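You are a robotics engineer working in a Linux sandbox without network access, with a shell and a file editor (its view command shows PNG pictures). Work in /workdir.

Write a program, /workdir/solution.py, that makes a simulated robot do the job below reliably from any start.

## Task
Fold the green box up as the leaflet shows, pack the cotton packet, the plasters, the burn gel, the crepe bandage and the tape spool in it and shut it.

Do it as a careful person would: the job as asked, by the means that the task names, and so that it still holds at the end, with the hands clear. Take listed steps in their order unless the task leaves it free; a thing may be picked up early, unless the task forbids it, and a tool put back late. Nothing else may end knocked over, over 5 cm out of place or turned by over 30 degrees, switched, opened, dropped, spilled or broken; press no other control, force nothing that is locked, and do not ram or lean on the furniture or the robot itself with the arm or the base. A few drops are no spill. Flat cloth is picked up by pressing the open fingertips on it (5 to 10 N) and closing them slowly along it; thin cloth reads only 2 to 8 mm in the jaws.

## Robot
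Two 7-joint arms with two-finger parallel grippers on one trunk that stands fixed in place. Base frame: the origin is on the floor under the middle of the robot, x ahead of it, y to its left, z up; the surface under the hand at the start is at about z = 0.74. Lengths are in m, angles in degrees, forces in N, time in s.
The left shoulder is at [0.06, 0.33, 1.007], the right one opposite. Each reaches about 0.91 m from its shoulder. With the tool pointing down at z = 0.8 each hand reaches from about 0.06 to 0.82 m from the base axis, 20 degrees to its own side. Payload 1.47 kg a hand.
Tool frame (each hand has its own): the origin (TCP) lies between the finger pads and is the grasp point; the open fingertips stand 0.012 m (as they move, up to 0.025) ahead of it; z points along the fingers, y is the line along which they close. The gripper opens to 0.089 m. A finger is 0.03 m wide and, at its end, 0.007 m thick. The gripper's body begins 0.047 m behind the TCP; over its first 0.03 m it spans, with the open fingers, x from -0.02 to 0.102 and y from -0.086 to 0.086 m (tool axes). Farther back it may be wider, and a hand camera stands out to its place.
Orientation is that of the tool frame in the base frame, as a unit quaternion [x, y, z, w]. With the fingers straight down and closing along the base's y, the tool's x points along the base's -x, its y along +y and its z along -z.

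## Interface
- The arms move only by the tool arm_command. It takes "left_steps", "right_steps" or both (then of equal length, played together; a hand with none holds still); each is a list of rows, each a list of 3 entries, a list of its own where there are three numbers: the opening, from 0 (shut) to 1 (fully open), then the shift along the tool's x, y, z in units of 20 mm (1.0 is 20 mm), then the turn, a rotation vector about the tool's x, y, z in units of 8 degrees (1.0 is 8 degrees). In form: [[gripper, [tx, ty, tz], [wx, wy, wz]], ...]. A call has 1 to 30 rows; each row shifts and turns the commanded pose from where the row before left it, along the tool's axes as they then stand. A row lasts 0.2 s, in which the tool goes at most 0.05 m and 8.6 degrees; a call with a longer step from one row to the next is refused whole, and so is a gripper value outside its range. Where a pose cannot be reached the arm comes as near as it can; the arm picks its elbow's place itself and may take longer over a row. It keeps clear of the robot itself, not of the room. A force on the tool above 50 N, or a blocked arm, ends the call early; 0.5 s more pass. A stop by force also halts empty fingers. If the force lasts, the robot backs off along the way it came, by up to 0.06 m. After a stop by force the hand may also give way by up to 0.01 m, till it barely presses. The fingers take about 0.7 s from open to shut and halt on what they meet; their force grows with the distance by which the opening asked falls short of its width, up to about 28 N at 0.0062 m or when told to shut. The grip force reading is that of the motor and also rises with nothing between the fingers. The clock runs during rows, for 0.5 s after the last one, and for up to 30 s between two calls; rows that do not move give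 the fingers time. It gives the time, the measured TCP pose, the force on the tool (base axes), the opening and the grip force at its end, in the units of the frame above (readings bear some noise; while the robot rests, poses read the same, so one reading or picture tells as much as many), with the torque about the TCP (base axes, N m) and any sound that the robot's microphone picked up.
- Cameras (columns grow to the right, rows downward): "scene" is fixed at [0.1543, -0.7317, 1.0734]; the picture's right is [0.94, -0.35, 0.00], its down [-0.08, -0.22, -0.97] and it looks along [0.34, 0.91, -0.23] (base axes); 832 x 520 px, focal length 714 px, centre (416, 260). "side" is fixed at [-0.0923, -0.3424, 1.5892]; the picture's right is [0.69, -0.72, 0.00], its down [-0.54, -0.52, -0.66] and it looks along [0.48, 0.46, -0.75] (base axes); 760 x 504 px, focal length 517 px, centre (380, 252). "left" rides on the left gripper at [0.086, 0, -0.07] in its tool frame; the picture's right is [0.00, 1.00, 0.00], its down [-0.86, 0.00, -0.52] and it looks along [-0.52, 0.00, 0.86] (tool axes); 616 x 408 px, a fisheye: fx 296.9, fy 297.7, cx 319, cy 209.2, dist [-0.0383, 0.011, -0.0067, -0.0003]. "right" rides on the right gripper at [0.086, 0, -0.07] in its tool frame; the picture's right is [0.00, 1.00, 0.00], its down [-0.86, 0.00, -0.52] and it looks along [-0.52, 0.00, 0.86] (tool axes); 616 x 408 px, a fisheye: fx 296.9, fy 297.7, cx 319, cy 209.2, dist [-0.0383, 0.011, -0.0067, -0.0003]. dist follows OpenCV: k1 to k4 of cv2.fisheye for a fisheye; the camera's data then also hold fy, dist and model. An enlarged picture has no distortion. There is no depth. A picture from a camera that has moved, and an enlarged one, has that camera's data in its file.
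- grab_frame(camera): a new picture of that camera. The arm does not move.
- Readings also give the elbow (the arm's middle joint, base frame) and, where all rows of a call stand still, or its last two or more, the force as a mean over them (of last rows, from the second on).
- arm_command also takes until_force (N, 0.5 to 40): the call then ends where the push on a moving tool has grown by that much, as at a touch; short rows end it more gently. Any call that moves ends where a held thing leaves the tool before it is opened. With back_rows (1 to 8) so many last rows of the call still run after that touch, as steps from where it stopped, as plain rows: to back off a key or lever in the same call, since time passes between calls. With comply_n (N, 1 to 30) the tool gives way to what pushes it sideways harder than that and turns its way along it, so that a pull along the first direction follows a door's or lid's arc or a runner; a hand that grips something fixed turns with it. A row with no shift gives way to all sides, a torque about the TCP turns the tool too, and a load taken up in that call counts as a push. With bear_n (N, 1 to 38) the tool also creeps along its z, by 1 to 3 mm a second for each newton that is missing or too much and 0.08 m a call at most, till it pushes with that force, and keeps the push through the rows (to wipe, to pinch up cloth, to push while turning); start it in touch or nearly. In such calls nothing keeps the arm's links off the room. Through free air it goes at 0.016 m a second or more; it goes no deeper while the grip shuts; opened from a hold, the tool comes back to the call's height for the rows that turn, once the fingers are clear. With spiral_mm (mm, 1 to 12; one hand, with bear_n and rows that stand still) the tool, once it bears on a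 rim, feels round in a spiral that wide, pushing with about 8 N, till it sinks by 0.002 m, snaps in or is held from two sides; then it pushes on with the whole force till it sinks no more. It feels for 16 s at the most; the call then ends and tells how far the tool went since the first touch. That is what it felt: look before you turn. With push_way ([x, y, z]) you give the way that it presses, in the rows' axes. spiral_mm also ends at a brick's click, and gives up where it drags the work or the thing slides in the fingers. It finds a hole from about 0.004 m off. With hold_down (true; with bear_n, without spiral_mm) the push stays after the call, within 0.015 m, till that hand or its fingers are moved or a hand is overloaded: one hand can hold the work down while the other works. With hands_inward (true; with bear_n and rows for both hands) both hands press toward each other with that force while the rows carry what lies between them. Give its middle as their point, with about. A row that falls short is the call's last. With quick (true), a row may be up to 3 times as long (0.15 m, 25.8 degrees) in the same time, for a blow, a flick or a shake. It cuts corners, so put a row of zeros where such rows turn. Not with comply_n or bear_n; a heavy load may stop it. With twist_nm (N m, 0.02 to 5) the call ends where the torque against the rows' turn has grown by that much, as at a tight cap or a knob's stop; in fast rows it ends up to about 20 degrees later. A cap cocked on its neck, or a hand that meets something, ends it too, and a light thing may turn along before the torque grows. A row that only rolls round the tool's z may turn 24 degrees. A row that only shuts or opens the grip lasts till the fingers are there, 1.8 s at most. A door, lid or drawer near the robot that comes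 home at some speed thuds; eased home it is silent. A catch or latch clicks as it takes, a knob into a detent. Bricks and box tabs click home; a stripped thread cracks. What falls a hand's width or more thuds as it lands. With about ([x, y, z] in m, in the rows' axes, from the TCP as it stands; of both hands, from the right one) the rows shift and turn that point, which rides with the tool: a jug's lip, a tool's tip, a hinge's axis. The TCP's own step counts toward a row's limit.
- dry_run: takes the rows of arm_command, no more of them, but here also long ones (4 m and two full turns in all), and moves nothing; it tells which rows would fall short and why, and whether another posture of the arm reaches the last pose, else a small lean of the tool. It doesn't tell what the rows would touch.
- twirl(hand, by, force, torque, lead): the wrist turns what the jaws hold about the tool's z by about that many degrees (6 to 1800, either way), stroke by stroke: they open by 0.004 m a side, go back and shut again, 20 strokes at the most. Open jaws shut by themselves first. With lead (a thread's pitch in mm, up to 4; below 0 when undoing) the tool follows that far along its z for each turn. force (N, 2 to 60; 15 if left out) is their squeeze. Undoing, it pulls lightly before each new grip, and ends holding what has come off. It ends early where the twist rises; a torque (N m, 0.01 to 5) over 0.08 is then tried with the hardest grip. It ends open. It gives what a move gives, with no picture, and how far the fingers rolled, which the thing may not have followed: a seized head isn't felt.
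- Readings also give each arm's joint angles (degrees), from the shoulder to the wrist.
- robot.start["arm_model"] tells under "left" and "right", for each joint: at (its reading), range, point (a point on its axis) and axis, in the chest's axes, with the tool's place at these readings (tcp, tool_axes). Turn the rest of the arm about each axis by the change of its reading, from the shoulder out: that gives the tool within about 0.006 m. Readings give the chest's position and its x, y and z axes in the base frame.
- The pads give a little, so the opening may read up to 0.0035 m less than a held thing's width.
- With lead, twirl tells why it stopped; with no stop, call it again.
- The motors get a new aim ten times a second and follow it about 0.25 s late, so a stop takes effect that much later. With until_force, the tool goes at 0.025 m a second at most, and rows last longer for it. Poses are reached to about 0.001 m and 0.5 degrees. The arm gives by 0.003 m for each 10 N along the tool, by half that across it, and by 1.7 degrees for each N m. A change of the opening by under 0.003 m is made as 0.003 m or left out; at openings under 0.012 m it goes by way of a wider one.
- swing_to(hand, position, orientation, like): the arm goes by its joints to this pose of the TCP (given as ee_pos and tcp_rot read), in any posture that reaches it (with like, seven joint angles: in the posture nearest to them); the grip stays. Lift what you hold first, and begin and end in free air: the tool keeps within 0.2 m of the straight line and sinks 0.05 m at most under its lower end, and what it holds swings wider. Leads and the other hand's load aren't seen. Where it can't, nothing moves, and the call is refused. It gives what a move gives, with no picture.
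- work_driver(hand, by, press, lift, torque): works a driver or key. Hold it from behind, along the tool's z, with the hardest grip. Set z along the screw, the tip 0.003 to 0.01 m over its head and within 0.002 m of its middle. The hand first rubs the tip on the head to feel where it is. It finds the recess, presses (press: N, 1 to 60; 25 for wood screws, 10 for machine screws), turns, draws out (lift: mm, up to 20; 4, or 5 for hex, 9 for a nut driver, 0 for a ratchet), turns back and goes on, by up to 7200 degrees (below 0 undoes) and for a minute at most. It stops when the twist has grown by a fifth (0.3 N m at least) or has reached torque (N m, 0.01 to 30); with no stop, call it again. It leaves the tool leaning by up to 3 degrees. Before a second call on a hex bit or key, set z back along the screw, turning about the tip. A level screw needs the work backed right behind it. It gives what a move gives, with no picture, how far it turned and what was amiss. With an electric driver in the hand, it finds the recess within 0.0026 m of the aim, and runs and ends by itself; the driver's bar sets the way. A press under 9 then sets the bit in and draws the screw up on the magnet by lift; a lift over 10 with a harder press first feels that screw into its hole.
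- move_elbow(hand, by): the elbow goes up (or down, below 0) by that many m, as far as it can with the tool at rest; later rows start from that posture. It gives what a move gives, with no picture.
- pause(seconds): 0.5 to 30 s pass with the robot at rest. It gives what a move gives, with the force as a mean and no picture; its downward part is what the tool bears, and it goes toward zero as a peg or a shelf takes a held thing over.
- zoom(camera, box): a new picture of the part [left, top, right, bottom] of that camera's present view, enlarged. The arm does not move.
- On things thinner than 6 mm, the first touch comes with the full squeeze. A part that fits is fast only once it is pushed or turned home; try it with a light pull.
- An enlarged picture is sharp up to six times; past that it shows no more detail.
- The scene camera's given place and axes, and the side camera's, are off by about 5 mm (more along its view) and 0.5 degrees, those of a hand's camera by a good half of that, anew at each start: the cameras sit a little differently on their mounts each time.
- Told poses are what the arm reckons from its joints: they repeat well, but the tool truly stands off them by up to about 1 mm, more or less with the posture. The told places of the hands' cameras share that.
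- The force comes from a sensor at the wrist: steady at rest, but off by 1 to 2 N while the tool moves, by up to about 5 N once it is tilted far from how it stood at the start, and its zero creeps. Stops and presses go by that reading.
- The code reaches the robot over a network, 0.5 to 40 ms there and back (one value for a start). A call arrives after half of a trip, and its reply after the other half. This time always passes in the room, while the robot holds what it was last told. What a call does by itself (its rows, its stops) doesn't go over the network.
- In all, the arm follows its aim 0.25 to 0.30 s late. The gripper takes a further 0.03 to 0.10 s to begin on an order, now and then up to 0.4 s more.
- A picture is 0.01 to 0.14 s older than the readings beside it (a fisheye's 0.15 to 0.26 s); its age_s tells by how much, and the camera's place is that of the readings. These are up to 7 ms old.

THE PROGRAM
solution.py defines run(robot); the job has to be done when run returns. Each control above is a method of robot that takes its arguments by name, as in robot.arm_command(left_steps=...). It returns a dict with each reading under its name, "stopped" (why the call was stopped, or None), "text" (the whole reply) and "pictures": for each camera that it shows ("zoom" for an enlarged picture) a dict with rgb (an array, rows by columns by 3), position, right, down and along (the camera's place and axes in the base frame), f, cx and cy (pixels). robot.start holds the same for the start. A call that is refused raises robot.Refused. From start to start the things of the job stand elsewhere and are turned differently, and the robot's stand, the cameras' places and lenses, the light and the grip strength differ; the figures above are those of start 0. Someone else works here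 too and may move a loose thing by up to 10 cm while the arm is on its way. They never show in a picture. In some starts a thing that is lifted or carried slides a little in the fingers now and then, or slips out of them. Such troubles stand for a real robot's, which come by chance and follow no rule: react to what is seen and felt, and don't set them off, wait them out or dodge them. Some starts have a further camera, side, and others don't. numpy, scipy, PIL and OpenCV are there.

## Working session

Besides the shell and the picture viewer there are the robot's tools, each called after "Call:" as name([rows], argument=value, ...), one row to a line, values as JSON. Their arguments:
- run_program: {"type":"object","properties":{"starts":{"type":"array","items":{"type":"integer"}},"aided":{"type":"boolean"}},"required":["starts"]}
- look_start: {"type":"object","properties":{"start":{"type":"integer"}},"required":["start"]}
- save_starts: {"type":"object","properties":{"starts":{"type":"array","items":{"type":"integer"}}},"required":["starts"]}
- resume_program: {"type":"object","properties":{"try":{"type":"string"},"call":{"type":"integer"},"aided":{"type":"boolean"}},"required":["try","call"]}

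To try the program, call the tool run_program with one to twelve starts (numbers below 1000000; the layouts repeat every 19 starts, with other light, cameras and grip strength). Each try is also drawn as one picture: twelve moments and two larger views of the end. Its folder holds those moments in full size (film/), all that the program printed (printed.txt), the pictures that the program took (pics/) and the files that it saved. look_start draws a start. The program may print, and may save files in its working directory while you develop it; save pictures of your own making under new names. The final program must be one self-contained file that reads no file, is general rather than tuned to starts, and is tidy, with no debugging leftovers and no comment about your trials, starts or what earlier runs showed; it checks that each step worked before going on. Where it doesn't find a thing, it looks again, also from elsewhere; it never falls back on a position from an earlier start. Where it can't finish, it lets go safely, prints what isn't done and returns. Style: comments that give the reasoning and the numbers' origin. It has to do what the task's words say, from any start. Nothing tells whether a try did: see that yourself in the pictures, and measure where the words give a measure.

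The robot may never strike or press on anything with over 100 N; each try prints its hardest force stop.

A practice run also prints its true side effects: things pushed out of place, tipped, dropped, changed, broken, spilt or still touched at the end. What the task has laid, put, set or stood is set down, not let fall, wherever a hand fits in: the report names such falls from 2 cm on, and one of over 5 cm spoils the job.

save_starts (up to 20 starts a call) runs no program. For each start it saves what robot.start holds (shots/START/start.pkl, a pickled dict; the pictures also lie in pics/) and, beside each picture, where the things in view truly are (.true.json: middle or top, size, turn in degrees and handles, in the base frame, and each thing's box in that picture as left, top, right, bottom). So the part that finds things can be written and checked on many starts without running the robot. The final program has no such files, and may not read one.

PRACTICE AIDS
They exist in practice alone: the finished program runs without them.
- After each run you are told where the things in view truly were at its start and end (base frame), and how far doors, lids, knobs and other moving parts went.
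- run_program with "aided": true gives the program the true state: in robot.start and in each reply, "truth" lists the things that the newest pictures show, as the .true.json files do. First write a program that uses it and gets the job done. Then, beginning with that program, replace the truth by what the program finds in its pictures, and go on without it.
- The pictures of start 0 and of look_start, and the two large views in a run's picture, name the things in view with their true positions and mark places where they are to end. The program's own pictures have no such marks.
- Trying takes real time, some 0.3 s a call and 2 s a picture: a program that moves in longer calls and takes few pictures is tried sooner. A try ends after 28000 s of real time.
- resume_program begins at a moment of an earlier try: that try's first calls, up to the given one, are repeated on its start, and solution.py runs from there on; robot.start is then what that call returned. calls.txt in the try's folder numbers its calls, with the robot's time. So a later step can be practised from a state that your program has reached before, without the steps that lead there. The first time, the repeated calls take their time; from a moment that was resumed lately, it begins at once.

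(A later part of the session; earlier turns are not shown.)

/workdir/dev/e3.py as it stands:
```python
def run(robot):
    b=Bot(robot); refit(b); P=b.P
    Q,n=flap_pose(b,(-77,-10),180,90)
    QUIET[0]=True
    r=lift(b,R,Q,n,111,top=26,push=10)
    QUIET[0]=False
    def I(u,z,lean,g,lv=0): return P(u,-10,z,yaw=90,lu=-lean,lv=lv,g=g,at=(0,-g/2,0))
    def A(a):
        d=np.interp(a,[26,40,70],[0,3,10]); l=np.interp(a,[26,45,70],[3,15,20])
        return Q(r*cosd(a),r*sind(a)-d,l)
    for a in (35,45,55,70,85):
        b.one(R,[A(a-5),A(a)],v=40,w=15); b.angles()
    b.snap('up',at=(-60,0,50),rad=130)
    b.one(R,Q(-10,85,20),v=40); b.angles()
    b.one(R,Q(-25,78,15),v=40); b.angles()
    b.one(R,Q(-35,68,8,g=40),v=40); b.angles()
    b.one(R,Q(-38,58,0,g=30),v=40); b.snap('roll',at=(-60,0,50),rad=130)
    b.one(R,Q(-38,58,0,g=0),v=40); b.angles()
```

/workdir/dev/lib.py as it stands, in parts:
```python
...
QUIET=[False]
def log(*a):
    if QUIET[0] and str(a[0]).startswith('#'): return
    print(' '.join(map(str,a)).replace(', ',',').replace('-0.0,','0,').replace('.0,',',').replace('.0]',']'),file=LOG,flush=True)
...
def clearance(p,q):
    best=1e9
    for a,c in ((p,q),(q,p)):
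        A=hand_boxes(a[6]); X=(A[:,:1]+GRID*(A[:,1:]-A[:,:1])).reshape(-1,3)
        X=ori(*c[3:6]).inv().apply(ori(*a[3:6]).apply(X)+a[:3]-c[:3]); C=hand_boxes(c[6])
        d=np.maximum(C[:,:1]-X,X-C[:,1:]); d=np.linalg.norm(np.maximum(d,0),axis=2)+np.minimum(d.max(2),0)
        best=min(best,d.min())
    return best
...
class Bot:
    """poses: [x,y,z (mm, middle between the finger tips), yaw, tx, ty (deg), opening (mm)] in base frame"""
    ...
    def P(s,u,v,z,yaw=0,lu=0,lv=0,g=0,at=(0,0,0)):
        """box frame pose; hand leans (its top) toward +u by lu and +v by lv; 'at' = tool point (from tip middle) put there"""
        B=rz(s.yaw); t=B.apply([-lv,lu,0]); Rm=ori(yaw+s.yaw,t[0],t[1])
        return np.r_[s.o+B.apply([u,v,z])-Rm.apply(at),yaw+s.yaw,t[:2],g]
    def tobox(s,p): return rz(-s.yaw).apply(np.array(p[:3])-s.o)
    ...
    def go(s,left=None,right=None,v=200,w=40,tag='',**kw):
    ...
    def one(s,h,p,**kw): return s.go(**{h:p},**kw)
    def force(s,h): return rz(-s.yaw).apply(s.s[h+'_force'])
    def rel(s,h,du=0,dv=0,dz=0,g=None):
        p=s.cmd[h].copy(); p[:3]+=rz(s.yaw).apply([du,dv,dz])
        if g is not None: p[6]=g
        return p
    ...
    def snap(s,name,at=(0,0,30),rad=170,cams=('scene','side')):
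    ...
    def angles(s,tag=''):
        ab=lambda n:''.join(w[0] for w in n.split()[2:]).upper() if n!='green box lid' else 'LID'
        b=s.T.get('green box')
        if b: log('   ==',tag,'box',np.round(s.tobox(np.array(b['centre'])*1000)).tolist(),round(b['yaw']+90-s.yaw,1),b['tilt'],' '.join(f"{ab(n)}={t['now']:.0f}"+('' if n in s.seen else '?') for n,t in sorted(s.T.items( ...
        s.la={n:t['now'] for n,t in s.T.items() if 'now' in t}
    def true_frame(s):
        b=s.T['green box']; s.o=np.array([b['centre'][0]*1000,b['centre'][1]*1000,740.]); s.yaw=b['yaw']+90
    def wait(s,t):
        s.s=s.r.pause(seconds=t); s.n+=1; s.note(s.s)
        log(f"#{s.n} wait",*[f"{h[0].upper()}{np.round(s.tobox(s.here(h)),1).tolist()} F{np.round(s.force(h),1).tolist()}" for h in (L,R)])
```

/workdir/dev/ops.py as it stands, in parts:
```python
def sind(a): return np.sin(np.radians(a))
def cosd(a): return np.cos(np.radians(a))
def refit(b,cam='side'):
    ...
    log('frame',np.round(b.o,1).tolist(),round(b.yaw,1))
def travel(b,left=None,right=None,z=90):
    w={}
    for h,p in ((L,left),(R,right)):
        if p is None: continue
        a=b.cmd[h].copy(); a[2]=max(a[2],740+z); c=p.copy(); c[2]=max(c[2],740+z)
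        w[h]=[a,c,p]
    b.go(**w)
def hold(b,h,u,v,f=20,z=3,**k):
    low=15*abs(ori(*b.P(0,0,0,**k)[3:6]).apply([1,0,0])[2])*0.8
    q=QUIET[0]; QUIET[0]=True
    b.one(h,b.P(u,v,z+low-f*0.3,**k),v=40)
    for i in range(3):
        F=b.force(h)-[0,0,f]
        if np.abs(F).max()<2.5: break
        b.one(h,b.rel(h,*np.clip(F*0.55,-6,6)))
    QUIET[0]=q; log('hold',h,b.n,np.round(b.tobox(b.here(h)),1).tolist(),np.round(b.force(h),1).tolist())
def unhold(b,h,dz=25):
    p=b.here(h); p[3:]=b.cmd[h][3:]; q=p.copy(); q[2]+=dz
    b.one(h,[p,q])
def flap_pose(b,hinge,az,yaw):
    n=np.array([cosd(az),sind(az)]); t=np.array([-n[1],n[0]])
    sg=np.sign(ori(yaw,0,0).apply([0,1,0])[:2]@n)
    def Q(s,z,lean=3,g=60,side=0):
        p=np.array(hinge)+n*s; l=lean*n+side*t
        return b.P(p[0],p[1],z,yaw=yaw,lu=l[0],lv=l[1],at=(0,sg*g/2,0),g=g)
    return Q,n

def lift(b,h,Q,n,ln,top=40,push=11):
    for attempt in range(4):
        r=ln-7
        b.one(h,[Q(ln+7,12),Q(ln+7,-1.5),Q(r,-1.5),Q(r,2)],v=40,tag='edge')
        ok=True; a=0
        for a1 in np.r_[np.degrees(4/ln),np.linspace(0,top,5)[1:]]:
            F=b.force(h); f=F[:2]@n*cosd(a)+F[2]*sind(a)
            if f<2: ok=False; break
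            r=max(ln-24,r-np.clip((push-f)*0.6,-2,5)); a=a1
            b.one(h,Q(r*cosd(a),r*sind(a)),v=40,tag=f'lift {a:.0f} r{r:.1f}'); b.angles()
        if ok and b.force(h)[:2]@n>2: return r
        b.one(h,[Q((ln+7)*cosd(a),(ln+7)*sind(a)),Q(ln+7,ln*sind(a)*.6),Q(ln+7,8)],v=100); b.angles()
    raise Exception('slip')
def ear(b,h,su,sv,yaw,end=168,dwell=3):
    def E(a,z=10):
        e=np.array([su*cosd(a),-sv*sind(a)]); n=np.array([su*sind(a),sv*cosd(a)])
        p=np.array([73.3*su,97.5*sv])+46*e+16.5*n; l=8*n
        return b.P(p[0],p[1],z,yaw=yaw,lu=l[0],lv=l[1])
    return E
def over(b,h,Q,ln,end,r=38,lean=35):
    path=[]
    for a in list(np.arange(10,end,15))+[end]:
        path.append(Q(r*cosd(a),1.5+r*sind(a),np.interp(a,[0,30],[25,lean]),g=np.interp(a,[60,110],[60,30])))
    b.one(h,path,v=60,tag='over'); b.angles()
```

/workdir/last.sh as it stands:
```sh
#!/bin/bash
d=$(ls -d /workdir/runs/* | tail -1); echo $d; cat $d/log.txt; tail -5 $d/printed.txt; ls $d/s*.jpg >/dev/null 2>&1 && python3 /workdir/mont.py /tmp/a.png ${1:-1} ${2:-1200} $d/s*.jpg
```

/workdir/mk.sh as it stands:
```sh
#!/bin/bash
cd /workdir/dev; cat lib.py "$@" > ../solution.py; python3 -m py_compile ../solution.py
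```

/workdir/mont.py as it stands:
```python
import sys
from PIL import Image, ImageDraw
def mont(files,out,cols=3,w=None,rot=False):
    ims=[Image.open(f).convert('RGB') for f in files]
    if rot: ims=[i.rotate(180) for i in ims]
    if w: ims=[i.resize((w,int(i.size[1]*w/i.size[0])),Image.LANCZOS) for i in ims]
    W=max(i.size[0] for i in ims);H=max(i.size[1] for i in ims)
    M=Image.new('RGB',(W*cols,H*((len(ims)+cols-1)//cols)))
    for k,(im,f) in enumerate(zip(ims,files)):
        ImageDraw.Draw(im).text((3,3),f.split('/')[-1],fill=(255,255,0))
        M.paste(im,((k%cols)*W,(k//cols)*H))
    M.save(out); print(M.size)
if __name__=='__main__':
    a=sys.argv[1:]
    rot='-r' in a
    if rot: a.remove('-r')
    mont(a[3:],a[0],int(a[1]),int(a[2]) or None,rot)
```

View /tmp/a.png

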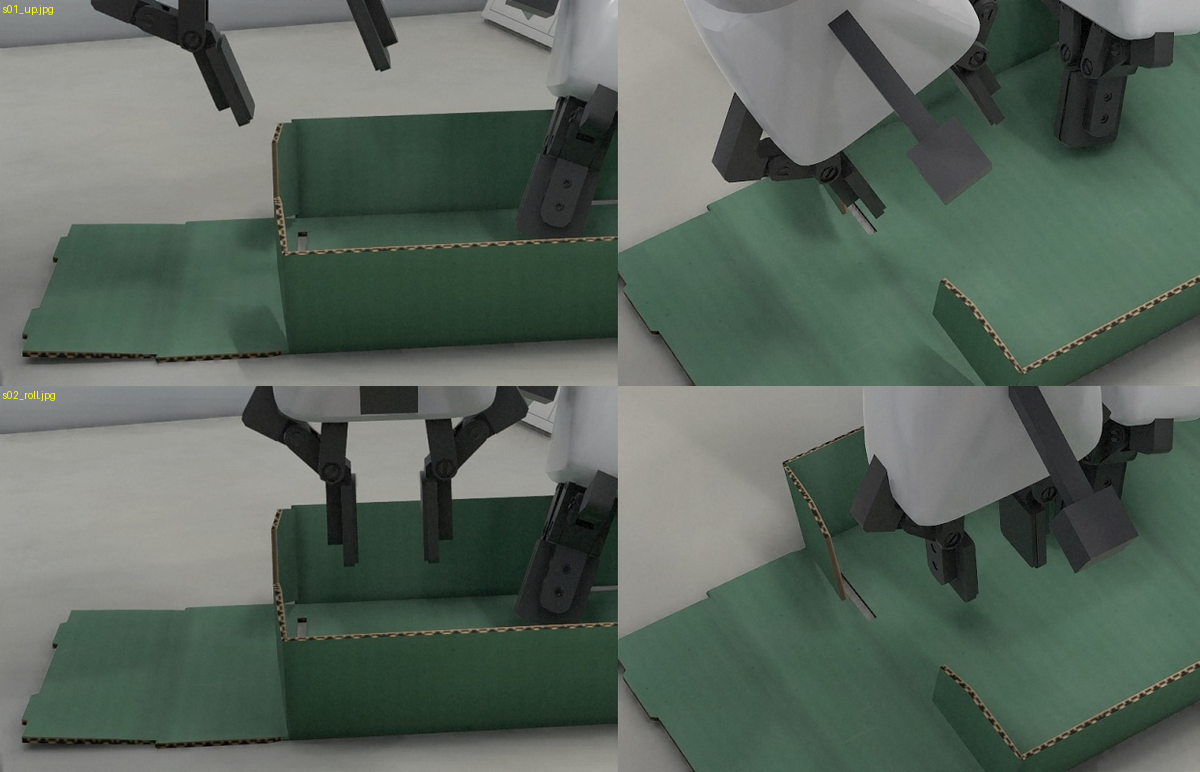

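```bash
cd /workdir && python3 - <<'E'
s=open('dev/e3.py').read()
s=s.replace('''    r=lift(b,R,Q,n,111,top=26,push=10)
''','''    r=lift(b,R,Q,n,111,top=32,push=11)
    b.one(R,[Q(q*cosd(a),q*sind(a)) for a,q in ((24,r+6),(16,r+11),(8,108),(3,112),(2,118))],v=40); b.angles('primed')
    r=lift(b,R,Q,n,111,top=26,push=6)
''')
open('dev/e3.py','w').write(s)
E
./mk.sh ops.py e3.py
```

```text
(no output)
```

Call:
resume_program(try="018_start0", call=66, aided=true)

```text
start 0: the program ran to its end; ended at 144 s after 30 calls; force stops 0; side effects: aid box is still touched; aid box inner is still touched; picture: runs/022_start0/film.png
truly, at the start (base frame, m): green box middle [0.381, 0.213, 0.741], turned -107.0 degrees; cotton packet middle [0.455, -0.082, 0.761], turned -82.0 degrees; green box inside top [0.383, 0.213, 0.743], turned -107.0 degrees; plasters middle [0.373, -0.172, 0.759], turned -96.0 degrees; burn gel middle [0.265, -0.123, 0.76], turned -86.0 degrees; crepe bandage middle [0.455, -0.178, 0.761], turned -90.0 degrees; tape spool middle [0.358, -0.074, 0.758], turned -90.0 degrees; goods board middle [0.363, -0.124, 0.744], turned -90.0 degrees; green box back wall middle [0.48, 0.183, 0.741], turned to -0.0 degrees (shut 90.0, open 0.0); green box left side middle [0.418, 0.331, 0.741], turned to 0.0 degrees (shut 90.0, open 0.0); green box front wall middle [0.283, 0.244, 0.741], turned to -0.0 degrees (shut 90.0, open 0.0); green box right side middle [0.345, 0.095, 0.741], turned to 0.0 degrees (shut 90.0, open 0.0); green box left back ear middle [0.516, 0.3, 0.741], turned to 0.0 degrees (shut 90.0, open 0.0); green box right back ear middle [0.443, 0.065, 0.741], turned to 0.0 degrees (shut 90.0, open 0.0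); green box wall top middle [0.254, 0.253, 0.741], turned to -0.0 degrees (shut 90.0, open 0.0); green box right lid wing middle [0.544, 0.045, 0.741], turned to 0.0 degrees (shut 90.0, open 0.0)
truly, at the end (base frame, m): green box middle [0.41, 0.203, 0.741], turned -102.0 degrees; cotton packet middle [0.455, -0.082, 0.761], turned -82.0 degrees; green box inside top [0.412, 0.202, 0.743], turned -102.0 degrees; plasters middle [0.373, -0.172, 0.759], turned -96.0 degrees; burn gel middle [0.265, -0.123, 0.76], turned -86.0 degrees; crepe bandage middle [0.455, -0.178, 0.761], turned -90.0 degrees; tape spool middle [0.358, -0.074, 0.758], turned -90.0 degrees; green box inner wall middle [0.361, 0.213, 0.809], turned to 8.3 degrees (shut 90.0, open 0.0); green box wall top middle [0.335, 0.219, 0.796], turned to 61.0 degrees (shut 90.0, open 0.0); green box back wall middle [0.511, 0.181, 0.741], turned to 0.0 degrees (shut 90.0, open 0.0); green box front wall middle [0.333, 0.219, 0.768], turned to 86.3 degrees (shut 90.0, open 0.0); green box left back ear middle [0.533, 0.285, 0.766], turned to -1.1 degrees (shut 90.0, open 0.0); green box right front ear middle [0.331, 0.138, 0.776], turned to 110.8 degrees (shut 90.0, open 0.0); green box left side middle [0.433, 0.306, 0.766], turned to 68.8 degrees (shut 90.0, open 0.0); green box left front ear middle [0.366, 0.295, 0.776], turned to 110.9 degrees (shut 90.0, open 0.0); green box right side middle [0.387, 0.099, 0.766], turned to 69.0 degrees (shut 90.0, open 0.0)
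truly, parts that move: green box back wall turns from 90 (shut) to 0 (open) degrees: -0 at the start, -0 to -0 on the way, 0 at the end; green box left side turns from 90 (shut) to 0 (open) degrees: 0 at the start, 0 to 75.2 on the way, 68.8 at the end; green box front wall turns from 90 (shut) to 0 (open) degrees: -0 at the start, -0 to 103.4 on the way, 86.3 at the end; green box right side turns from 90 (shut) to 0 (open) degrees: 0 at the start, 0 to 72.2 on the way, 69 at the end; green box left back ear turns from 90 (shut) to 0 (open) degrees: 0 at the start, -1.1 to 0 on the way, -1.1 at the end; green box right back ear turns from 90 (shut) to 0 (open) degrees: 0 at the start, -1.1 to 0 on the way, -1.1 at the end; green box wall top turns from 90 (shut) to 0 (open) degrees: -0 at the start, -0 to 61 on the way, 61 at the end; green box right lid wing turns from 90 (shut) to 0 (open) degrees: 0 at the start, 0 to 0 on the way, 0 at the end
```

```bash
cd /workdir && ./last.sh 1 1200
```

```text
/workdir/runs/022_start0
frame [407.1,203,740] -12.9
   ==  box [1,-1,1] -0.1 0 FW=1 LBE=-1 LFE=82 LS=75 RBE=-1 RFE=86 WT=1
   ==  box [3,0,1] 0.9 0 FW=4 IW=4 WT=4
   ==  box [3,0,1] 0.9 0 FW=6 IW=8 WT=9
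   ==  box [3,0,1] 0.9 0 FW=9 IW=13 WT=13
   ==  box [3,0,1] 0.9 0 FW=11 IW=15 WT=22
   == primed box [3,1,1] 0.9 0 FW=0 IW=0 LFE=82 LS=75 RFE=85 WT=6
   ==  box [3,1,1] 0.9 0 FW=1 WT=7
   ==  box [3,1,1] 0.9 0 FW=3 IW=2 WT=9
   ==  box [3,1,1] 0.9 0 FW=6 IW=5 WT=12
   ==  box [3,1,1] 0.9 0 FW=9 IW=7 WT=15
   ==  box [3,1,1] 0.9 0 FW=12 IW=10 WT=18
#15  t=132.2 R[-132.1,-9.7,58.4] F[-4.6,-1.1,0] g61.2 err[-3.6,0.3,-1,0.3]  
   ==  box [3,1,1] 0.9 0 FW=18 IW=12 WT=20
#16  t=133.5 R[-120.7,-9.2,74.3] F[-3.6,0.6,0.1] g60.9 err[-2.5,0.8,0.6,0.5]  
   ==  box [3,1,1] 0.9 0 FW=26 WT=22
#17  t=134.9 R[-106.6,-10,83.2] F[-3.2,0.4,-0.1] g60.9 err[-1.4,0,-0.3,0.5]  
   ==  box [3,1,1] 0.9 0 FW=37 IW=11 WT=21
#18  t=136.4 R[-83.4,-10.1,93.6] F[-2.7,0.9,-0.6] g60.9  
   ==  box [3,1,1] 0.9 0 FW=56 IW=8 WT=17
#19  t=138.0 R[-58.3,-9.9,98.9] F[-2.5,-0.5,0.3] g60.3  
   ==  box [3,1,1] 0.9 0 FW=73 IW=7 LFE=84 WT=16
   == up box [3,1,1] 0.9 0 FW=73 IW=6 LFE=84 LS=75 RFE=85 WT=16
#24  t=139.4 R[-39.6,-9.9,95.1] F[-2,-0.1,0.6] g60.3  
   ==  box [3,1,1] 0.9 0 FW=87 IW=6 LFE=89 RFE=88 RS=72 WT=14
#25  t=140.6 R[-25,-9.5,87] F[-3.4,1,2] g60.9 err[-1.9,0.5,1.2,0.5]  
   ==  box [3,1,1] 0.9 0 FW=95 IW=7 LFE=113 RFE=108 WT=18
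#26  t=141.5 R[-23.4,-9.3,74.7] F[-2,-1,5.2] g40.5 err[-1.2,0.7,3.9,0.2]  
   ==  box [3,1,1] 0.9 0 FW=102 IW=12 LFE=138 LS=70 RFE=139 RS=71 WT=28
CLEARANCE  3
#27  t=142.5 R[-22.9,-9.1,63.3] F[0.3,-1.2,9.7] g31.5 err[1.1,0.9,5.3,0.6]  
   == roll box [3,1,1] 0.9 0 FW=103 IW=11 LFE=142 LS=69 RFE=143 RS=69 WT=45
CLEARANCE  12
#30  t=144.1 R[-37.3,-9.1,68.6] F[1.3,-6.7,17.2] g25.2 err[1.7,0.9,10.6,0.5]  
   ==  box [3,1,1] 0.9 0 FW=86 IW=8 LFE=111 RFE=111 WT=61
(1200, 772)
```

View /tmp/a.png

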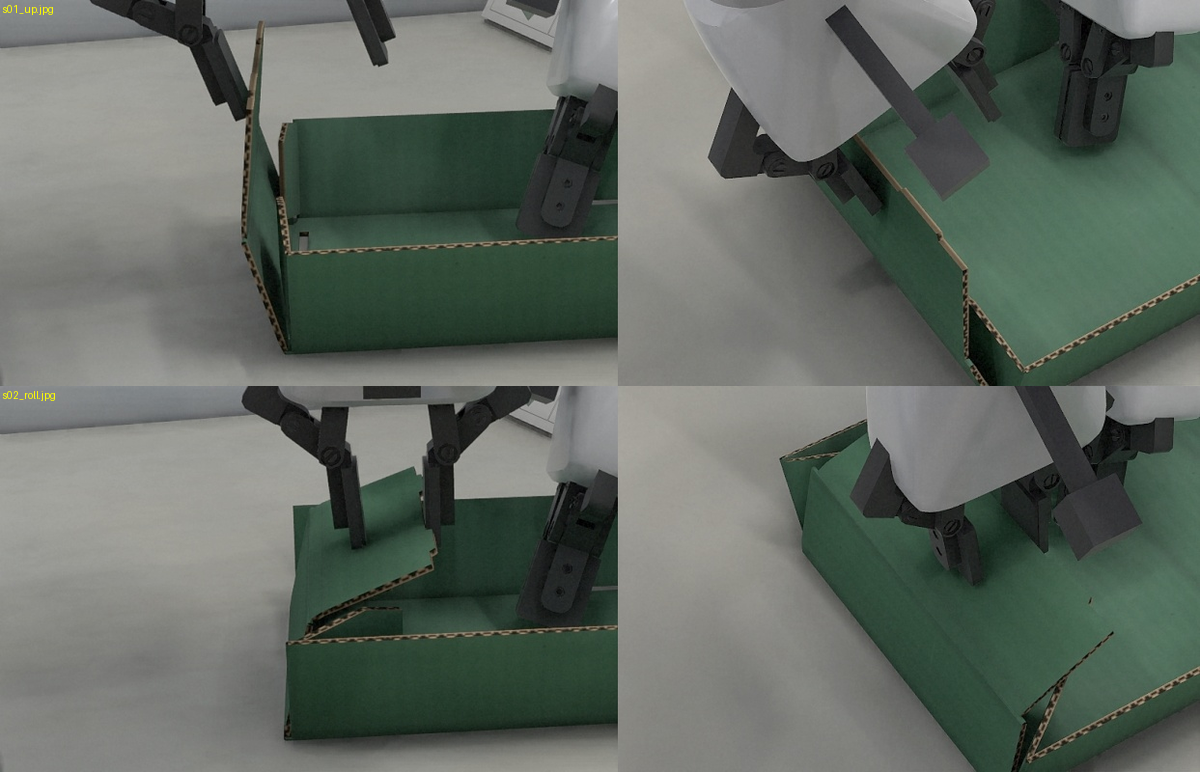

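```bash
cd /workdir && sed -n 1,30p runs/015_start0/log.txt | cut -c1-170; grep -h -B1 "S=1[3-9]" runs/0{08,09,10,11,12,13,14}*/log.txt | cut -c1-200 | head -30
```

```text
#1  t=5.6 L[29.5,0.5,15.2] F[0,-0.1,-0.4] g88.8  
hold left 3 [30.6,0.6,2.7] [-2.2,0.2,9.4]
#4 drag t=8.6 L[30.4,0.7,1.8] F[-3.8,1.2,10.6] g90.0 err[0.4,0.7,3.4,0.2]  
#5  t=9.6 L[30.2,0.9,28.9] F[0.2,0.2,0.2] g88.8  
frame [404.8,201.2,740] -13.2
#7  t=14.3 L[0.4,126.7,18.4] F[-0.1,0.1,0] g60.0 R[-0.2,-10.1,20] F[0.3,0.1,-1] g0.0  
hold right 11 [0.4,-9.6,7.4] [0.1,-1.2,19.8]
#12  t=18.9 L[0.2,128.2,2.7] F[-0.4,-0.4,1.8] g60.0 err[0.2,0.8,1.6,0.3]  
#13 edge t=20.4 L[0.5,117,8.2] F[-0.3,8.4,-0.9] g61.2 err[0.5,4.6,0.6,0.6] R[0.4,-10.9,7.4] F[-0.3,-4.9,21.6] g0.0  
#14 lift t=22.4 L[0.7,103.9,36.7] F[-1.6,9.7,3.5] g62.1 err[0.7,5.6,2.1,0.8]  
   ==  box [0,-1,1] 0.2 0 LS=41
#15  t=23.7 L[0.5,128.7,11.2] F[0.1,0.1,0] g60.0 err[0.5,1.3,0.6,0.3]  
   ==  box [0,-1,1] 0.2 0 LS=15
#16 over t=26.9 L[1.3,56.7,37.1] F[0.5,3.8,4.7] g30.9 err[1.3,2.3,3,0.5]  
   ==  box [0,-1,1] 0.2 0 LBE=-1 LFE=-1 LS=135
#17 wait L[1.2,56.2,36.9] F[0.8,3,4.4] R[0.4,-10.9,7.4] F[-0.2,-4,21]
#18  t=39.1 L[0.5,108.6,56.3] F[0.3,-0.1,0.5] g59.7  
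   == rel box [0,-1,1] 0.2 0 LBE=-1 LFE=-1 LS=80
#19  t=40.9 R[-0.2,-10.8,32.7] F[0.4,0,-0.9] g0.0  
frame [404.6,199.4,740] -13.0
#20  t=44.6 L[0.2,11,19.8] F[-0.3,0.4,0] g0.0 R[-1.3,-127,18.4] F[-0.4,0.4,0.3] g59.7 err[-1.3,-0.6,0.8,0.1]  
hold left 24 [0.4,11.2,7.2] [-1.8,0.4,21.8]
#25  t=49.2 R[-1,-128,3] F[-0.5,-0.3,3.6] g60.0 err[-1,-0.6,1.9,0.1]  
#26 edge t=50.7 R[-0.5,-118,4.3] F[0,-8.2,-0.6] g61.2 err[-0.5,-5.6,-3.3,0.7]  
#27 lift t=52.7 L[0.5,13.3,7.1] F[-1.7,3.9,21.9] g0.0 R[-1,-99.2,34.3] F[0,0.2,-0.3] g59.7  
   ==  box [1,3,1] -0.0 0 LBE=-1 LFE=-1 LS=80 RS=6
#28  t=54.0 R[-0.8,-128.7,10.6] F[0.2,-0.4,-0.5] g59.7 err[-0.8,-1.3,0,0.1]  
   ==  box [1,3,1] -0.0 0 LBE=-1 LFE=-1 LS=80 RS=6
#29  t=55.2 R[-1.2,-128.3,2.9] F[-0.8,-0.8,2.8] g60.0 err[-1.2,-0.9,1.8,0.2]  
#30 edge t=56.7 R[-0.6,-115,6.4] F[-0.3,-3.1,-1] g60.3 err[-0.6,-2.6,-1.2,0.2]  
#6  t=9.7 L[1.1,155.2,11.5] F[0.2,12.3,-0.6] g0.0 err[1.1,6.1,0.2,0.5] R[1.6,-19.1,3.6] F[-0.3,-6.3,14.2] g0.0  
   ==  box [0,2,1] 0.0 0 LS=13
--
#9  t=13.9 L[0.2,167.7,24.8] F[0,0.1,0.2] g0.0 R[2.1,-19.2,3.6] F[0.4,-5.7,14.4] g0.0  
   == rel box [1,1,1] 0.0 0 LS=13
--
#17  t=31.2 L[1.2,75.5,23.8] F[0,5.9,1.8] g0.0 err[1.2,4.2,0.3,0.1] R[2.7,-19.1,3.5] F[0.8,-5.8,14.4] g0.0  
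   == in box [1,-1,1] 0.0 0 LBE=-1 LFE=-1 LS=135
   == v66 box [1,-1,1] 0.0 0 LBE=-1 LFE=-1 LS=135
--
#22  t=37.1 L[2.4,77.9,14.7] F[-5.3,19.2,13.6] g0.0 err[2.4,12.5,4.2,0.5] R[3.4,-21,3.5] F[1.4,-9,15.8] g0.0  
   == in box [2,-4,1] 0.0 0 LBE=-11 LFE=-11 LS=141
   == v60 box [2,-4,1] 0.0 0 LBE=-13 LFE=-13 LS=142
--
#14  t=22.8 L[0.9,129,18] F[0,0,-0.5] g60.0  
   ==  box [0,-1,1] 0.3 0 LS=14
#15 over t=25.6 L[2,57.2,36.8] F[0,3.5,3.9] g30.9 err[2,2.7,2.7,0.4]  
   ==  box [0,-1,1] 0.3 0 LBE=-1 LFE=-1 LS=135
   == side box [0,-1,1] 0.3 0 LBE=-1 LFE=-1 LS=135
#18 wait L[1.9,57,36.7] F[0,3.1,3.7] R[0.2,-10.8,7.3] F[0.6,-4.8,20.1]
   ==  box [0,-1,1] 0.3 0 LBE=-2 LFE=-2 LS=136
--
#41  t=80.1 L[-63.8,84.7,29] F[-2.1,2.5,2.2] g32.4  
   ==  box [0,1,1] 0.2 0 IW=1 LBE=-1 LS=135 RBE=1 RS=3
   == ear box [0,1,1] 0.2 0 IW=1 LBE=-1 LFE=-1 LS=135 RBE=1 RS=3
```

```bash
cd /workdir && cat > dev/e4.py <<'E'
def run(robot):
    b=Bot(robot); refit(b); P=b.P
    Q,n=flap_pose(b,(0,96.3),90,180)
    b.one(L,[Q(0,45,30,g=30),Q(40,45,20,g=0)],v=80); b.angles('rel')
    hold(b,R,0,-10,yaw=90,lv=-20)
    def S(a,r=45): return Q(r*cosd(a)+5*sind(a),1.5+r*sind(a)-5*cosd(a),30,g=0)
    b.one(L,[S(a) for a in (60,80,100,120,135)],v=80); b.angles()
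    for a in (145,152,159,166,173):
        b.one(L,S(a),v=30); b.angles()
        if np.linalg.norm(b.force(L))>30: break
    b.snap('max',at=(0,60,20),rad=150)
    b.wait(10); b.angles()
    b.one(L,[S(a) for a in (135,120,100,80,60)],v=80); b.angles('rel')
    b.wait(20); b.angles('rel20')
    # push back outward
    def B(a): return P(0,96.3+40*cosd(a)-8.5*sind(a),1.5+40*sind(a)+8.5*cosd(a),yaw=180,lv=-10)
    unhold(b,R); b.one(R,b.rel(R,dv=-30)); hold(b,R,0,-40,yaw=90,lv=-20)
    b.one(L,[P(0,120,80,yaw=180),P(0,70,80,yaw=180),B(115)])
    for a in (80,75,70,60):
        b.one(L,B(a),v=40); b.angles('push'); b.one(L,B(110)); b.angles('rel')
E
./mk.sh ops.py e4.py
```

```text
(no output)
```

Call:
resume_program(try="015_start0", call=16, aided=true)

```text
start 0: the program ran to its end; ended at 88 s after 33 calls; force stops 0; side effects: aid box is still touched; picture: runs/023_start0/film.png
truly, at the start (base frame, m): green box middle [0.381, 0.213, 0.741], turned -107.0 degrees; cotton packet middle [0.455, -0.082, 0.761], turned -82.0 degrees; green box inside top [0.383, 0.213, 0.743], turned -107.0 degrees; plasters middle [0.373, -0.172, 0.759], turned -96.0 degrees; burn gel middle [0.265, -0.123, 0.76], turned -86.0 degrees; crepe bandage middle [0.455, -0.178, 0.761], turned -90.0 degrees; tape spool middle [0.358, -0.074, 0.758], turned -90.0 degrees; goods board middle [0.363, -0.124, 0.744], turned -90.0 degrees; green box back wall middle [0.48, 0.183, 0.741], turned to -0.0 degrees (shut 90.0, open 0.0); green box left side middle [0.418, 0.331, 0.741], turned to 0.0 degrees (shut 90.0, open 0.0); green box front wall middle [0.283, 0.244, 0.741], turned to -0.0 degrees (shut 90.0, open 0.0); green box right side middle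 [0.345, 0.095, 0.741], turned to 0.0 degrees (shut 90.0, open 0.0); green box left back ear middle [0.516, 0.3, 0.741], turned to 0.0 degrees (shut 90.0, open 0.0); green box right back ear middle [0.443, 0.065, 0.741], turned to 0.0 degrees (shut 90.0, open 0.0); green box wall top middle [0.254, 0.253, 0.741], turned to -0.0 degrees (shut 90.0, open 0.0); green box right lid wing middle [0.544, 0.045, 0.741], turned to 0.0 degrees (shut 90.0, open 0.0)
truly, at the end (base frame, m): green box middle [0.407, 0.203, 0.741], turned -103.0 degrees; cotton packet middle [0.455, -0.082, 0.761], turned -82.0 degrees; green box inside top [0.409, 0.202, 0.743], turned -103.0 degrees; plasters middle [0.373, -0.172, 0.759], turned -96.0 degrees; burn gel middle [0.265, -0.123, 0.76], turned -86.0 degrees; crepe bandage middle [0.455, -0.178, 0.761], turned -90.0 degrees; tape spool middle [0.358, -0.074, 0.758], turned -90.0 degrees; green box left side middle [0.429, 0.3, 0.768], turned to 83.3 degrees (shut 90.0, open 0.0); green box right side middle [0.379, 0.083, 0.742], turned to 1.3 degrees (shut 90.0, open 0.0); green box left front ear middle [0.341, 0.34, 0.766], turned to -40.8 degrees (shut 90.0, open 0.0); green box left back ear middle [0.527, 0.297, 0.766], turned to -40.6 degrees (shut 90.0, open 0.0); green box front wall middle [0.306, 0.226, 0.742], turned to 0.5 degrees (shut 90.0, open 0.0); green box back wall middle [0.507, 0.179, 0.742], turned to 0.0 degrees (shut 90.0, open 0.0); green box right front ear middle [0.279, 0.106, 0.742], turned to 0.1 degrees (shut 90.0, open 0.0); green box right back ear middle [0.479, 0.06, 0.742], turned to 0.0 degrees (shut 90.0, open 0.0); green box wall top middle [0.277, 0.233, 0.742], turned to -0.0 degrees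 (shut 90.0, open 0.0)
truly, parts that move: green box back wall turns from 90 (shut) to 0 (open) degrees: -0 at the start, -0 to 0.7 on the way, 0 at the end; green box left side turns from 90 (shut) to 0 (open) degrees: 0 at the start, 0 to 160.8 on the way, 83.3 at the end; green box front wall turns from 90 (shut) to 0 (open) degrees: -0 at the start, -0 to 0.5 on the way, 0.5 at the end; green box right side turns from 90 (shut) to 0 (open) degrees: 0 at the start, 0 to 2.4 on the way, 1.3 at the end; green box left back ear turns from 90 (shut) to 0 (open) degrees: 0 at the start, -77.9 to 0 on the way, -40.6 at the end; green box right back ear turns from 90 (shut) to 0 (open) degrees: 0 at the start, 0 to 0 on the way, 0 at the end; green box wall top turns from 90 (shut) to 0 (open) degrees: -0 at the start, -0 to -0 on the way, -0 at the end; green box right lid wing turns from 90 (shut) to 0 (open) degrees: 0 at the start, 0 to 0 on the way, 0 at the end
```

```bash
cd /workdir && ./last.sh 1 1200
```

```text
/workdir/runs/023_start0
frame [404.8,200,740] -13.0
#2  t=28.7 L[-2.5,130.5,39.2] F[0.2,-6.4,0.3] g3.6 err[-2.5,-5.8,-5.8,0.9] R[-0.1,-7.4,7.3] F[-0.3,0.9,18.5] g0.0  
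   == rel box [0,3,1] 0.0 0 LBE=-1 LFE=-1 LS=52
hold right 5 [-0.3,-6.9,7.5] [-0.4,-0.2,21.8]
#6  t=33.4 L[-0.6,69.1,35.9] F[0.4,1.4,1.7] g0.0 R[0.3,-7.9,7.9] F[0.5,-1.6,1.6] g0.0 stopped in row 6 (left hand): the held thing left the tool 
   ==  box [0,3,1] 0.0 0 LS=134
#7  t=34.4 L[0.4,64.4,33] F[-1.3,3.8,5.3] g0.0 err[0.4,2.1,1.6,0.2]  
   ==  box [1,1,1] 0.0 0 LBE=-6 LFE=-6 LS=138
#8  t=35.1 L[0.9,61.2,30.6] F[-1.8,4.6,8.2] g0.0 err[0.9,2.3,3.6,0.3]  
   ==  box [0,0,1] 0.0 0 LBE=-14 LFE=-14 LS=142
#9  t=35.9 L[1,58.6,27.8] F[-3.9,4.7,14.8] g0.0 err[1,2.5,5.6,0.3]  
   ==  box [1,-1,1] 0.0 0 LBE=-24 LFE=-24 LS=146
#10  t=36.6 L[0.9,56.5,24.4] F[-5.7,3.8,19.6] g0.0 err[0.9,2.7,7.2,0.2]  
   ==  box [1,-1,1] 0.0 0 LBE=-41 LFE=-41 LS=151
#11  t=37.4 L[1,53.5,17.8] F[-4.9,3.2,17.5] g0.0 err[1,1.2,5.9,0.2]  
   ==  box [1,-1,1] 0.0 0 LBE=-75 LFE=-75 LS=160
   == max box [1,-1,1] 0.0 0 LBE=-76 LFE=-76 LS=161
#16 wait L[1.1,53.3,17.5] F[-4.5,3.2,16.8] R[-0.2,-7.6,7.9] F[0.5,-0.6,0.8]
   ==  box [1,-1,1] 0.0 0 LBE=-78 LFE=-78
#17  t=50.0 L[-0.1,123,37.2] F[-0.1,-0.3,-0.2] g0.0  
   == rel box [1,-1,1] 0.0 0 LBE=-44 LFE=-44 LS=96
#18 wait L[0,122.5,37.4] F[-0.2,-0.3,0.2] R[-0.1,-7.5,7.9] F[0,-0.4,1]
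   == rel20 box [1,-1,1] 0.0 0 LBE=-44 LFE=-44 LS=96
#19  t=72.2 R[-0.9,-5.1,34.3] F[0.2,-0.1,-0.6] g0.0 err[-0.8,2.4,1.4,0.4]  
#20  t=73.1 R[0.2,-35.4,33.7] F[0.4,0.1,-0.7] g0.0 err[0.4,2.1,0.8,0.5]  
hold right 24 [-0.3,-35.8,7.5] [-0.7,-3.2,21.8]
#25  t=78.9 L[0.3,71,33] F[0.2,0,0.4] g0.0  
#26  t=80.3 L[-0.3,92.1,41.6] F[-0.7,-5.6,0.5] g0.0 err[-0.3,-2.7,-0.7,0.3]  
   == push box [1,0,2] 0.0 1 LBE=-44 LFE=-44 LS=80
#27  t=81.0 L[-0.5,74.2,35] F[0,0.1,-0.1] g0.0  
   == rel box [1,1,1] 0.0 0 LBE=-44 LFE=-44 LS=83
#28  t=82.4 L[-0.1,94.7,42.6] F[-2.3,-7.9,3.2] g0.0 err[-0.1,-3.7,0.3,0.3]  
   == push box [1,1,3] 0.0 1 LBE=-44 LFE=-44 LS=77 RS=1
#29  t=83.1 L[-0.3,74.5,36.2] F[0.1,0.4,0.3] g0.0  
   == rel box [1,1,1] 0.0 0 LBE=-44 LFE=-43 LS=84
#30  t=84.5 L[-0.2,97.4,43.2] F[-1.4,-8.9,5] g0.0 err[-0.2,-4.6,1.2,0.3]  
   == push box [1,2,4] 0.0 2 LBE=-43 LFE=-43 LS=74 RS=2
#31  t=85.2 L[-0.1,74.4,35.9] F[0.1,0.2,0.1] g0.0  
   == rel box [2,2,1] 0.0 0 LBE=-43 LFE=-43 LS=84
#32  t=86.8 L[0.3,102.8,43.6] F[-5.2,-12.9,11.4] g0.0 err[0.3,-6.1,3.3,0.3] R[0,-31.9,9.6] F[1.4,6.3,19.4] g0.0  
   == push box [1,4,6] 0.0 2 BW=1 LBE=-42 LFE=-42 LS=69 RS=2
#33  t=87.6 L[0.1,74.8,35.3] F[-0.4,0,0.3] g0.0  
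   == rel box [1,3,1] 0.0 0 BW=0 LBE=-41 LFE=-41 LS=83 RS=1
(1200, 386)
```

```bash
cd /workdir && python3 - <<'E'
s=open('dev/ops.py').read()
a=s.index('def travel'); c=s.index('def hold(')
s=s[:a]+'''def travel(b,left=None,right=None,z=90):
    goal={h:p for h,p in ((L,left),(R,right)) if p is not None}
    def up(p): q=p.copy(); q[2]=max(q[2],740+z); return q
    A={h:up(b.cmd[h]) if h in goal else b.cmd[h] for h in (L,R)}; B={h:up(goal[h]) if h in goal else b.cmd[h] for h in (L,R)}
    def aside(p,h,d): q=p.copy(); q[1]+=(d if h==L else -d)*(h in goal); return q
    for d in (0,40,80,120,160,200):
        way=[A]+([{h:aside(X[h],h,d*(0.5 if h==L else 1)) for h in X} for X in (A,B)] if d else [])+[B]
        cl=min(clearance(*[X[h]+(Y[h]-X[h])*t for h in (L,R)]) for X,Y in zip(way,way[1:]) for t in np.linspace(0,1,12))
        if cl>min(20,clearance(A[L],A[R])-2,clearance(B[L],B[R])-2): break
    q=QUIET[0]; QUIET[0]=True
    b.go(**{h:[X[h] for X in way]+[goal[h]] for h in goal}); QUIET[0]=q
'''+s[c:]
a=s.index('def over')
s=s[:a]+'''def arc(Q,r,a,lean,g,o=None):
    o=np.interp(a+lean,[90,180],[1.5,1.5]) if o is None else o
    return Q(r*cosd(a)+o*sind(a),1.5+r*sind(a)-o*cosd(a),lean,g=g)
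def lower(b,h,Q,ln,r,top):
    b.one(h,[Q(q*cosd(a),q*sind(a)) for a,q in ((top*.75,r+6),(top*.5,ln-2),(top*.3,ln+3))]+[Q(ln+7,8)],v=40); b.angles()
def over(b,h,Q,ln,end,r=42,lean=30):
    path=[Q(ln+5,5,25)]
    for a in list(np.arange(10,end,15))+[end]:
        path.append(Q(r*cosd(a),1.5+r*sind(a),np.interp(a,[0,30],[25,lean]),g=np.interp(a,[60,110],[60,30])))
    b.one(h,path,v=60,tag='over'); b.angles()
'''
s=s.replace("""tag=f'lift {a:.0f} r{r:.1f}'); b.angles()""","""tag=f'lift {a:.0f} r{r:.1f}')""").replace("if ok and b.force(h)[:2]@n>2: return r","log('lift',attempt,ok,round(a),round(r),np.round(b.force(h),1).tolist()); b.angles()\n        if ok and b.force(h)[:2]@n>2: return r")
open('dev/ops.py','w').write(s)
s=open('dev/lib.py').read()
s=s.replace("if QUIET[0] and str(a[0]).startswith('#'): return","if QUIET[0] and str(a[0]).startswith('#') and 'stop' not in str(a) and 'reach' not in str(a): return")
open('dev/lib.py','w').write(s)
E
cat > dev/e2.py <<'E'
HY={L:270,R:90}; FY={L:180,R:0}
def place(b):
    P=b.P; b.true_frame()
    travel(b,P(30,0,15,yaw=180,g=89))
    hold(b,L,30,0,f=8,yaw=180,g=89)
    z=b.tobox(b.cmd[L])[2]
    b.o=np.array([420,200,740.]); b.yaw=-12
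    b.go(P(30,0,z,yaw=180,g=89),v=40,w=15,tag='drag')
    b.go(b.rel(L,dz=30)); refit(b)
def sides(b):
    P=b.P
    for h,o,s in ((L,R,1),(R,L,-1)):
        Q,n=flap_pose(b,(0,96.3*s),90*s,FY[h])
        k=dict(yaw=HY[o],lv=-20*s)
        travel(b,**{h:Q(60,15),o:P(0,-10*s,20,**k)})
        hold(b,o,0,-10*s,f=25,**k)
        QUIET[0]=True
        r=lift(b,h,Q,n,54,top=42)
        lower(b,h,Q,54,r,42)
        QUIET[0]=False
        over(b,h,Q,54,166)
        b.wait(10)
        b.one(h,[Q(-20,45,30,g=30),Q(20,62,20,g=30)],v=80); b.angles('rel')
        unhold(b,o); refit(b,None)
def ears(b,su):
    P=b.P
    for h,o,s in ((R,L,-1),(L,R,1)):
        E=ear(b,h,su,s,FY[h])
        k=dict(yaw=HY[o],lv=-20*s)
        travel(b,**{h:E(-55),o:P(-30*su,-30*s,20,**k)})
        hold(b,o,-30*su,-30*s,**k)
        b.one(h,[E(a) for a in np.linspace(-45,168,15)],v=80); b.angles()
        b.wait(8)
        b.one(h,[E(a) for a in np.linspace(150,80,4)],v=100); b.angles('rel')
        unhold(b,o); refit(b,None)
def run(robot):
    b=Bot(robot); P=b.P
    place(b); sides(b); ears(b,-1)
    Q,n=flap_pose(b,(-77,-10),180,90)
    k=dict(yaw=180,lu=22,lv=15)
    travel(b,P(55,25,20,**k),Q(118,15))
    hold(b,L,55,25,f=25,**k)
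    b.snap('ears')
E
./mk.sh ops.py e2.py
```

```text
(no output)
```

Call:
run_program(starts=[0], aided=true)

```text
start 0: the program crashed; ended at 64 s after 35 calls; force stops 0; side effects: aid box is still touched; picture: runs/024_start0/film.png
truly, at the start (base frame, m): green box middle [0.381, 0.213, 0.741], turned -107.0 degrees; cotton packet middle [0.455, -0.082, 0.761], turned -82.0 degrees; green box inside top [0.383, 0.213, 0.743], turned -107.0 degrees; plasters middle [0.373, -0.172, 0.759], turned -96.0 degrees; burn gel middle [0.265, -0.123, 0.76], turned -86.0 degrees; crepe bandage middle [0.455, -0.178, 0.761], turned -90.0 degrees; tape spool middle [0.358, -0.074, 0.758], turned -90.0 degrees; goods board middle [0.363, -0.124, 0.744], turned -90.0 degrees; green box back wall middle [0.48, 0.183, 0.741], turned to -0.0 degrees (shut 90.0, open 0.0); green box left side middle [0.418, 0.331, 0.741], turned to 0.0 degrees (shut 90.0, open 0.0); green box front wall middle [0.283, 0.244, 0.741], turned to -0.0 degrees (shut 90.0, open 0.0); green box right side middle [0.345, 0.095, 0.741], turned to 0.0 degrees (shut 90.0, open 0.0); green box left back ear middle [0.516, 0.3, 0.741], turned to 0.0 degrees (shut 90.0, open 0.0); green box right back ear middle [0.443, 0.065, 0.741], turned to 0.0 degrees (shut 90.0, open 0.0); green box wall top middle [0.254, 0.253, 0.741], turned to -0.0 degrees (shut 90.0, open 0.0); green box right lid wing middle [0.544, 0.045, 0.741], turned to 0.0 degrees (shut 90.0, open 0.0)
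truly, at the end (base frame, m): green box middle [0.42, 0.204, 0.741], turned -104.0 degrees; cotton packet middle [0.455, -0.082, 0.761], turned -82.0 degrees; green box inside top [0.421, 0.204, 0.743], turned -104.0 degrees; plasters middle [0.373, -0.172, 0.759], turned -96.0 degrees; burn gel middle [0.265, -0.123, 0.76], turned -86.0 degrees; crepe bandage middle [0.455, -0.178, 0.761], turned -90.0 degrees; tape spool middle [0.358, -0.074, 0.758], turned -90.0 degrees; green box right side middle [0.39, 0.084, 0.742], turned to 1.4 degrees (shut 90.0, open 0.0); green box left side middle [0.442, 0.296, 0.768], turned to 93.5 degrees (shut 90.0, open 0.0); green box right front ear middle [0.29, 0.109, 0.742], turned to 0.0 degrees (shut 90.0, open 0.0); green box right back ear middle [0.49, 0.06, 0.742], turned to 0.0 degrees (shut 90.0, open 0.0); green box front wall middle [0.319, 0.229, 0.742], turned to 0.0 degrees (shut 90.0, open 0.0); green box back wall middle [0.52, 0.179, 0.741], turned to -0.0 degrees (shut 90.0, open 0.0); green box wall top middle [0.29, 0.236, 0.742], turned to -0.0 degrees (shut 90.0, open 0.0); green box left front ear middle [0.353, 0.337, 0.769], turned to -37.6 degrees (shut 90.0, open 0.0); green box left back ear middle [0.54, 0.29, 0.769], turned to -37.6 degrees (shut 90.0, open 0.0)
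truly, parts that move: green box back wall turns from 90 (shut) to 0 (open) degrees: -0 at the start, -0 to -0 on the way, -0 at the end; green box left side turns from 90 (shut) to 0 (open) degrees: 0 at the start, 0 to 157.8 on the way, 93.5 at the end; green box front wall turns from 90 (shut) to 0 (open) degrees: -0 at the start, -0 to 0.1 on the way, 0 at the end; green box right side turns from 90 (shut) to 0 (open) degrees: 0 at the start, 0 to 1.6 on the way, 1.4 at the end; green box left back ear turns from 90 (shut) to 0 (open) degrees: 0 at the start, -68.3 to 0 on the way, -37.6 at the end; green box right back ear turns from 90 (shut) to 0 (open) degrees: 0 at the start, 0 to 0 on the way, 0 at the end; green box wall top turns from 90 (shut) to 0 (open) degrees: -0 at the start, -0 to -0 on the way, -0 at the end; green box right lid wing turns from 90 (shut) to 0 (open) degrees: 0 at the start, 0 to 0 on the way, 0 at the end
Traceback (most recent call last):
  File "solution.py", line 241, in run
    place(b); sides(b); ears(b,-1)
              ~~~~~^^^
  File "solution.py", line 221, in sides
    r=lift(b,h,Q,n,54,top=42)
  File "solution.py", line 187, in lift
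    raise Exception('slip')
Exception: slip
```

```bash
cd /workdir && ./last.sh 1 1200
```

```text
/workdir/runs/024_start0
hold left 3 [30.7,0.9,2.7] [-1.6,0,7.5]
#4 drag t=9.1 L[30.1,-0.1,2.3] F[-2.7,0.7,7.1] g89.1 err[0.1,-0.1,3.3,0.5]  
#5  t=10.0 L[29.5,0.1,29.4] F[0.3,0.3,-0.3] g88.8  
frame [417.2,200.6,740] -13.9
hold right 11 [-0.5,-9,7.3] [0.1,-1.9,24]
lift 0 True 42 46 [-0.6,10.6,3.8]
   ==  box [0,2,1] -0.1 0 LS=40
   ==  box [0,2,1] -0.1 0 LS=17
CLEARANCE over 5
#19 over t=29.9 L[1.7,52.9,24.2] F[-2.8,14.2,8.4] g32.4 err[1.7,10.3,5,0.8]  
   ==  box [1,0,1] -0.1 0 LBE=-28 LFE=-28 LS=147
#20 wait L[1.6,46.2,23] F[-0.4,6.1,7] R[-0.2,-10.5,7.4] F[0.2,-4.6,24.8]
CLEARANCE  13
#21  t=42.2 L[0.1,101.9,67.9] F[-0.3,-0.1,0] g29.7  
   == rel box [1,0,1] -0.1 0 LBE=-38 LFE=-38 LS=94
#22  t=43.2 R[0.3,-11.2,32.4] F[0.6,-0.4,-0.9] g0.0  
frame [417.2,198.6,740] -13.9
hold left 26 [1.1,10.3,7.1] [-2.1,0.3,25.5]
#28 lift 4 r45.8 t=53.6 L[1,10.8,7.7] F[-1.2,0.8,2.2] g0.0 R[-0.9,-118.2,1.8] F[-0.5,-0.5,1.4] g58.8 stopped in row 1 (right hand): the held thing left the tool 
lift 0 False 4 46 [-0.5,-0.5,1.4]
   ==  box [0,2,1] -0.1 0 
   ==  box [0,2,1] -0.1 0 
lift 1 False 0 47 [0.4,-1.9,-1.2]
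   ==  box [0,6,2] -0.1 0 RS=2
   ==  box [0,6,1] -0.1 0 
lift 2 False 0 47 [-0.2,-1.9,-0.9]
   ==  box [0,6,1] -0.1 0 
   ==  box [0,6,1] -0.1 0 
lift 3 False 0 47 [-0.2,-1,-0.5]
   ==  box [1,6,1] -0.1 0 
   ==  box [1,6,1] -0.1 0 
  File "solution.py", line 221, in sides
    r=lift(b,h,Q,n,54,top=42)
  File "solution.py", line 187, in lift
    raise Exception('slip')
Exception: slip
```

```bash
cd /workdir && sed -i "s|g{s.s\[h+'_grip_width'\]\*1000:.1f}\"|g{s.s[h+'_grip_width']*1000:.1f}/{s.s[h+'_grasp_force']}\"|" dev/lib.py && cat > dev/e4.py <<'E'
def run(robot):
    b=Bot(robot); refit(b); P=b.P
    Q0,n=flap_pose(b,(0,-96.3),-90,0)
    for g,hv in ((60,10),(89,35)):
        Q=lambda s,z,lean=3: Q0(s,z,lean,g=g)
        k=dict(yaw=270,lv=20)
        unhold(b,L); refit(b,None); b.go(P(0,hv,20,**k),Q(61,15)); hold(b,L,0,hv,f=25,**k)
        b.one(R,[Q(61,12),Q(61,-1.5)],v=40)
        b.one(R,[Q(47,-1.5)],v=40)
        b.one(R,[Q(47,2)],v=40)
        b.one(R,[Q(44,4)],v=40); b.angles()
        b.one(R,[Q(41,6)],v=40); b.angles()
        b.one(R,[Q(38,8)],v=40); b.angles()
        b.one(R,[Q(61,8)],v=40); b.angles()
        log(b.s['text'][:300])
E
./mk.sh ops.py e4.py
```

```text
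(no output)
```

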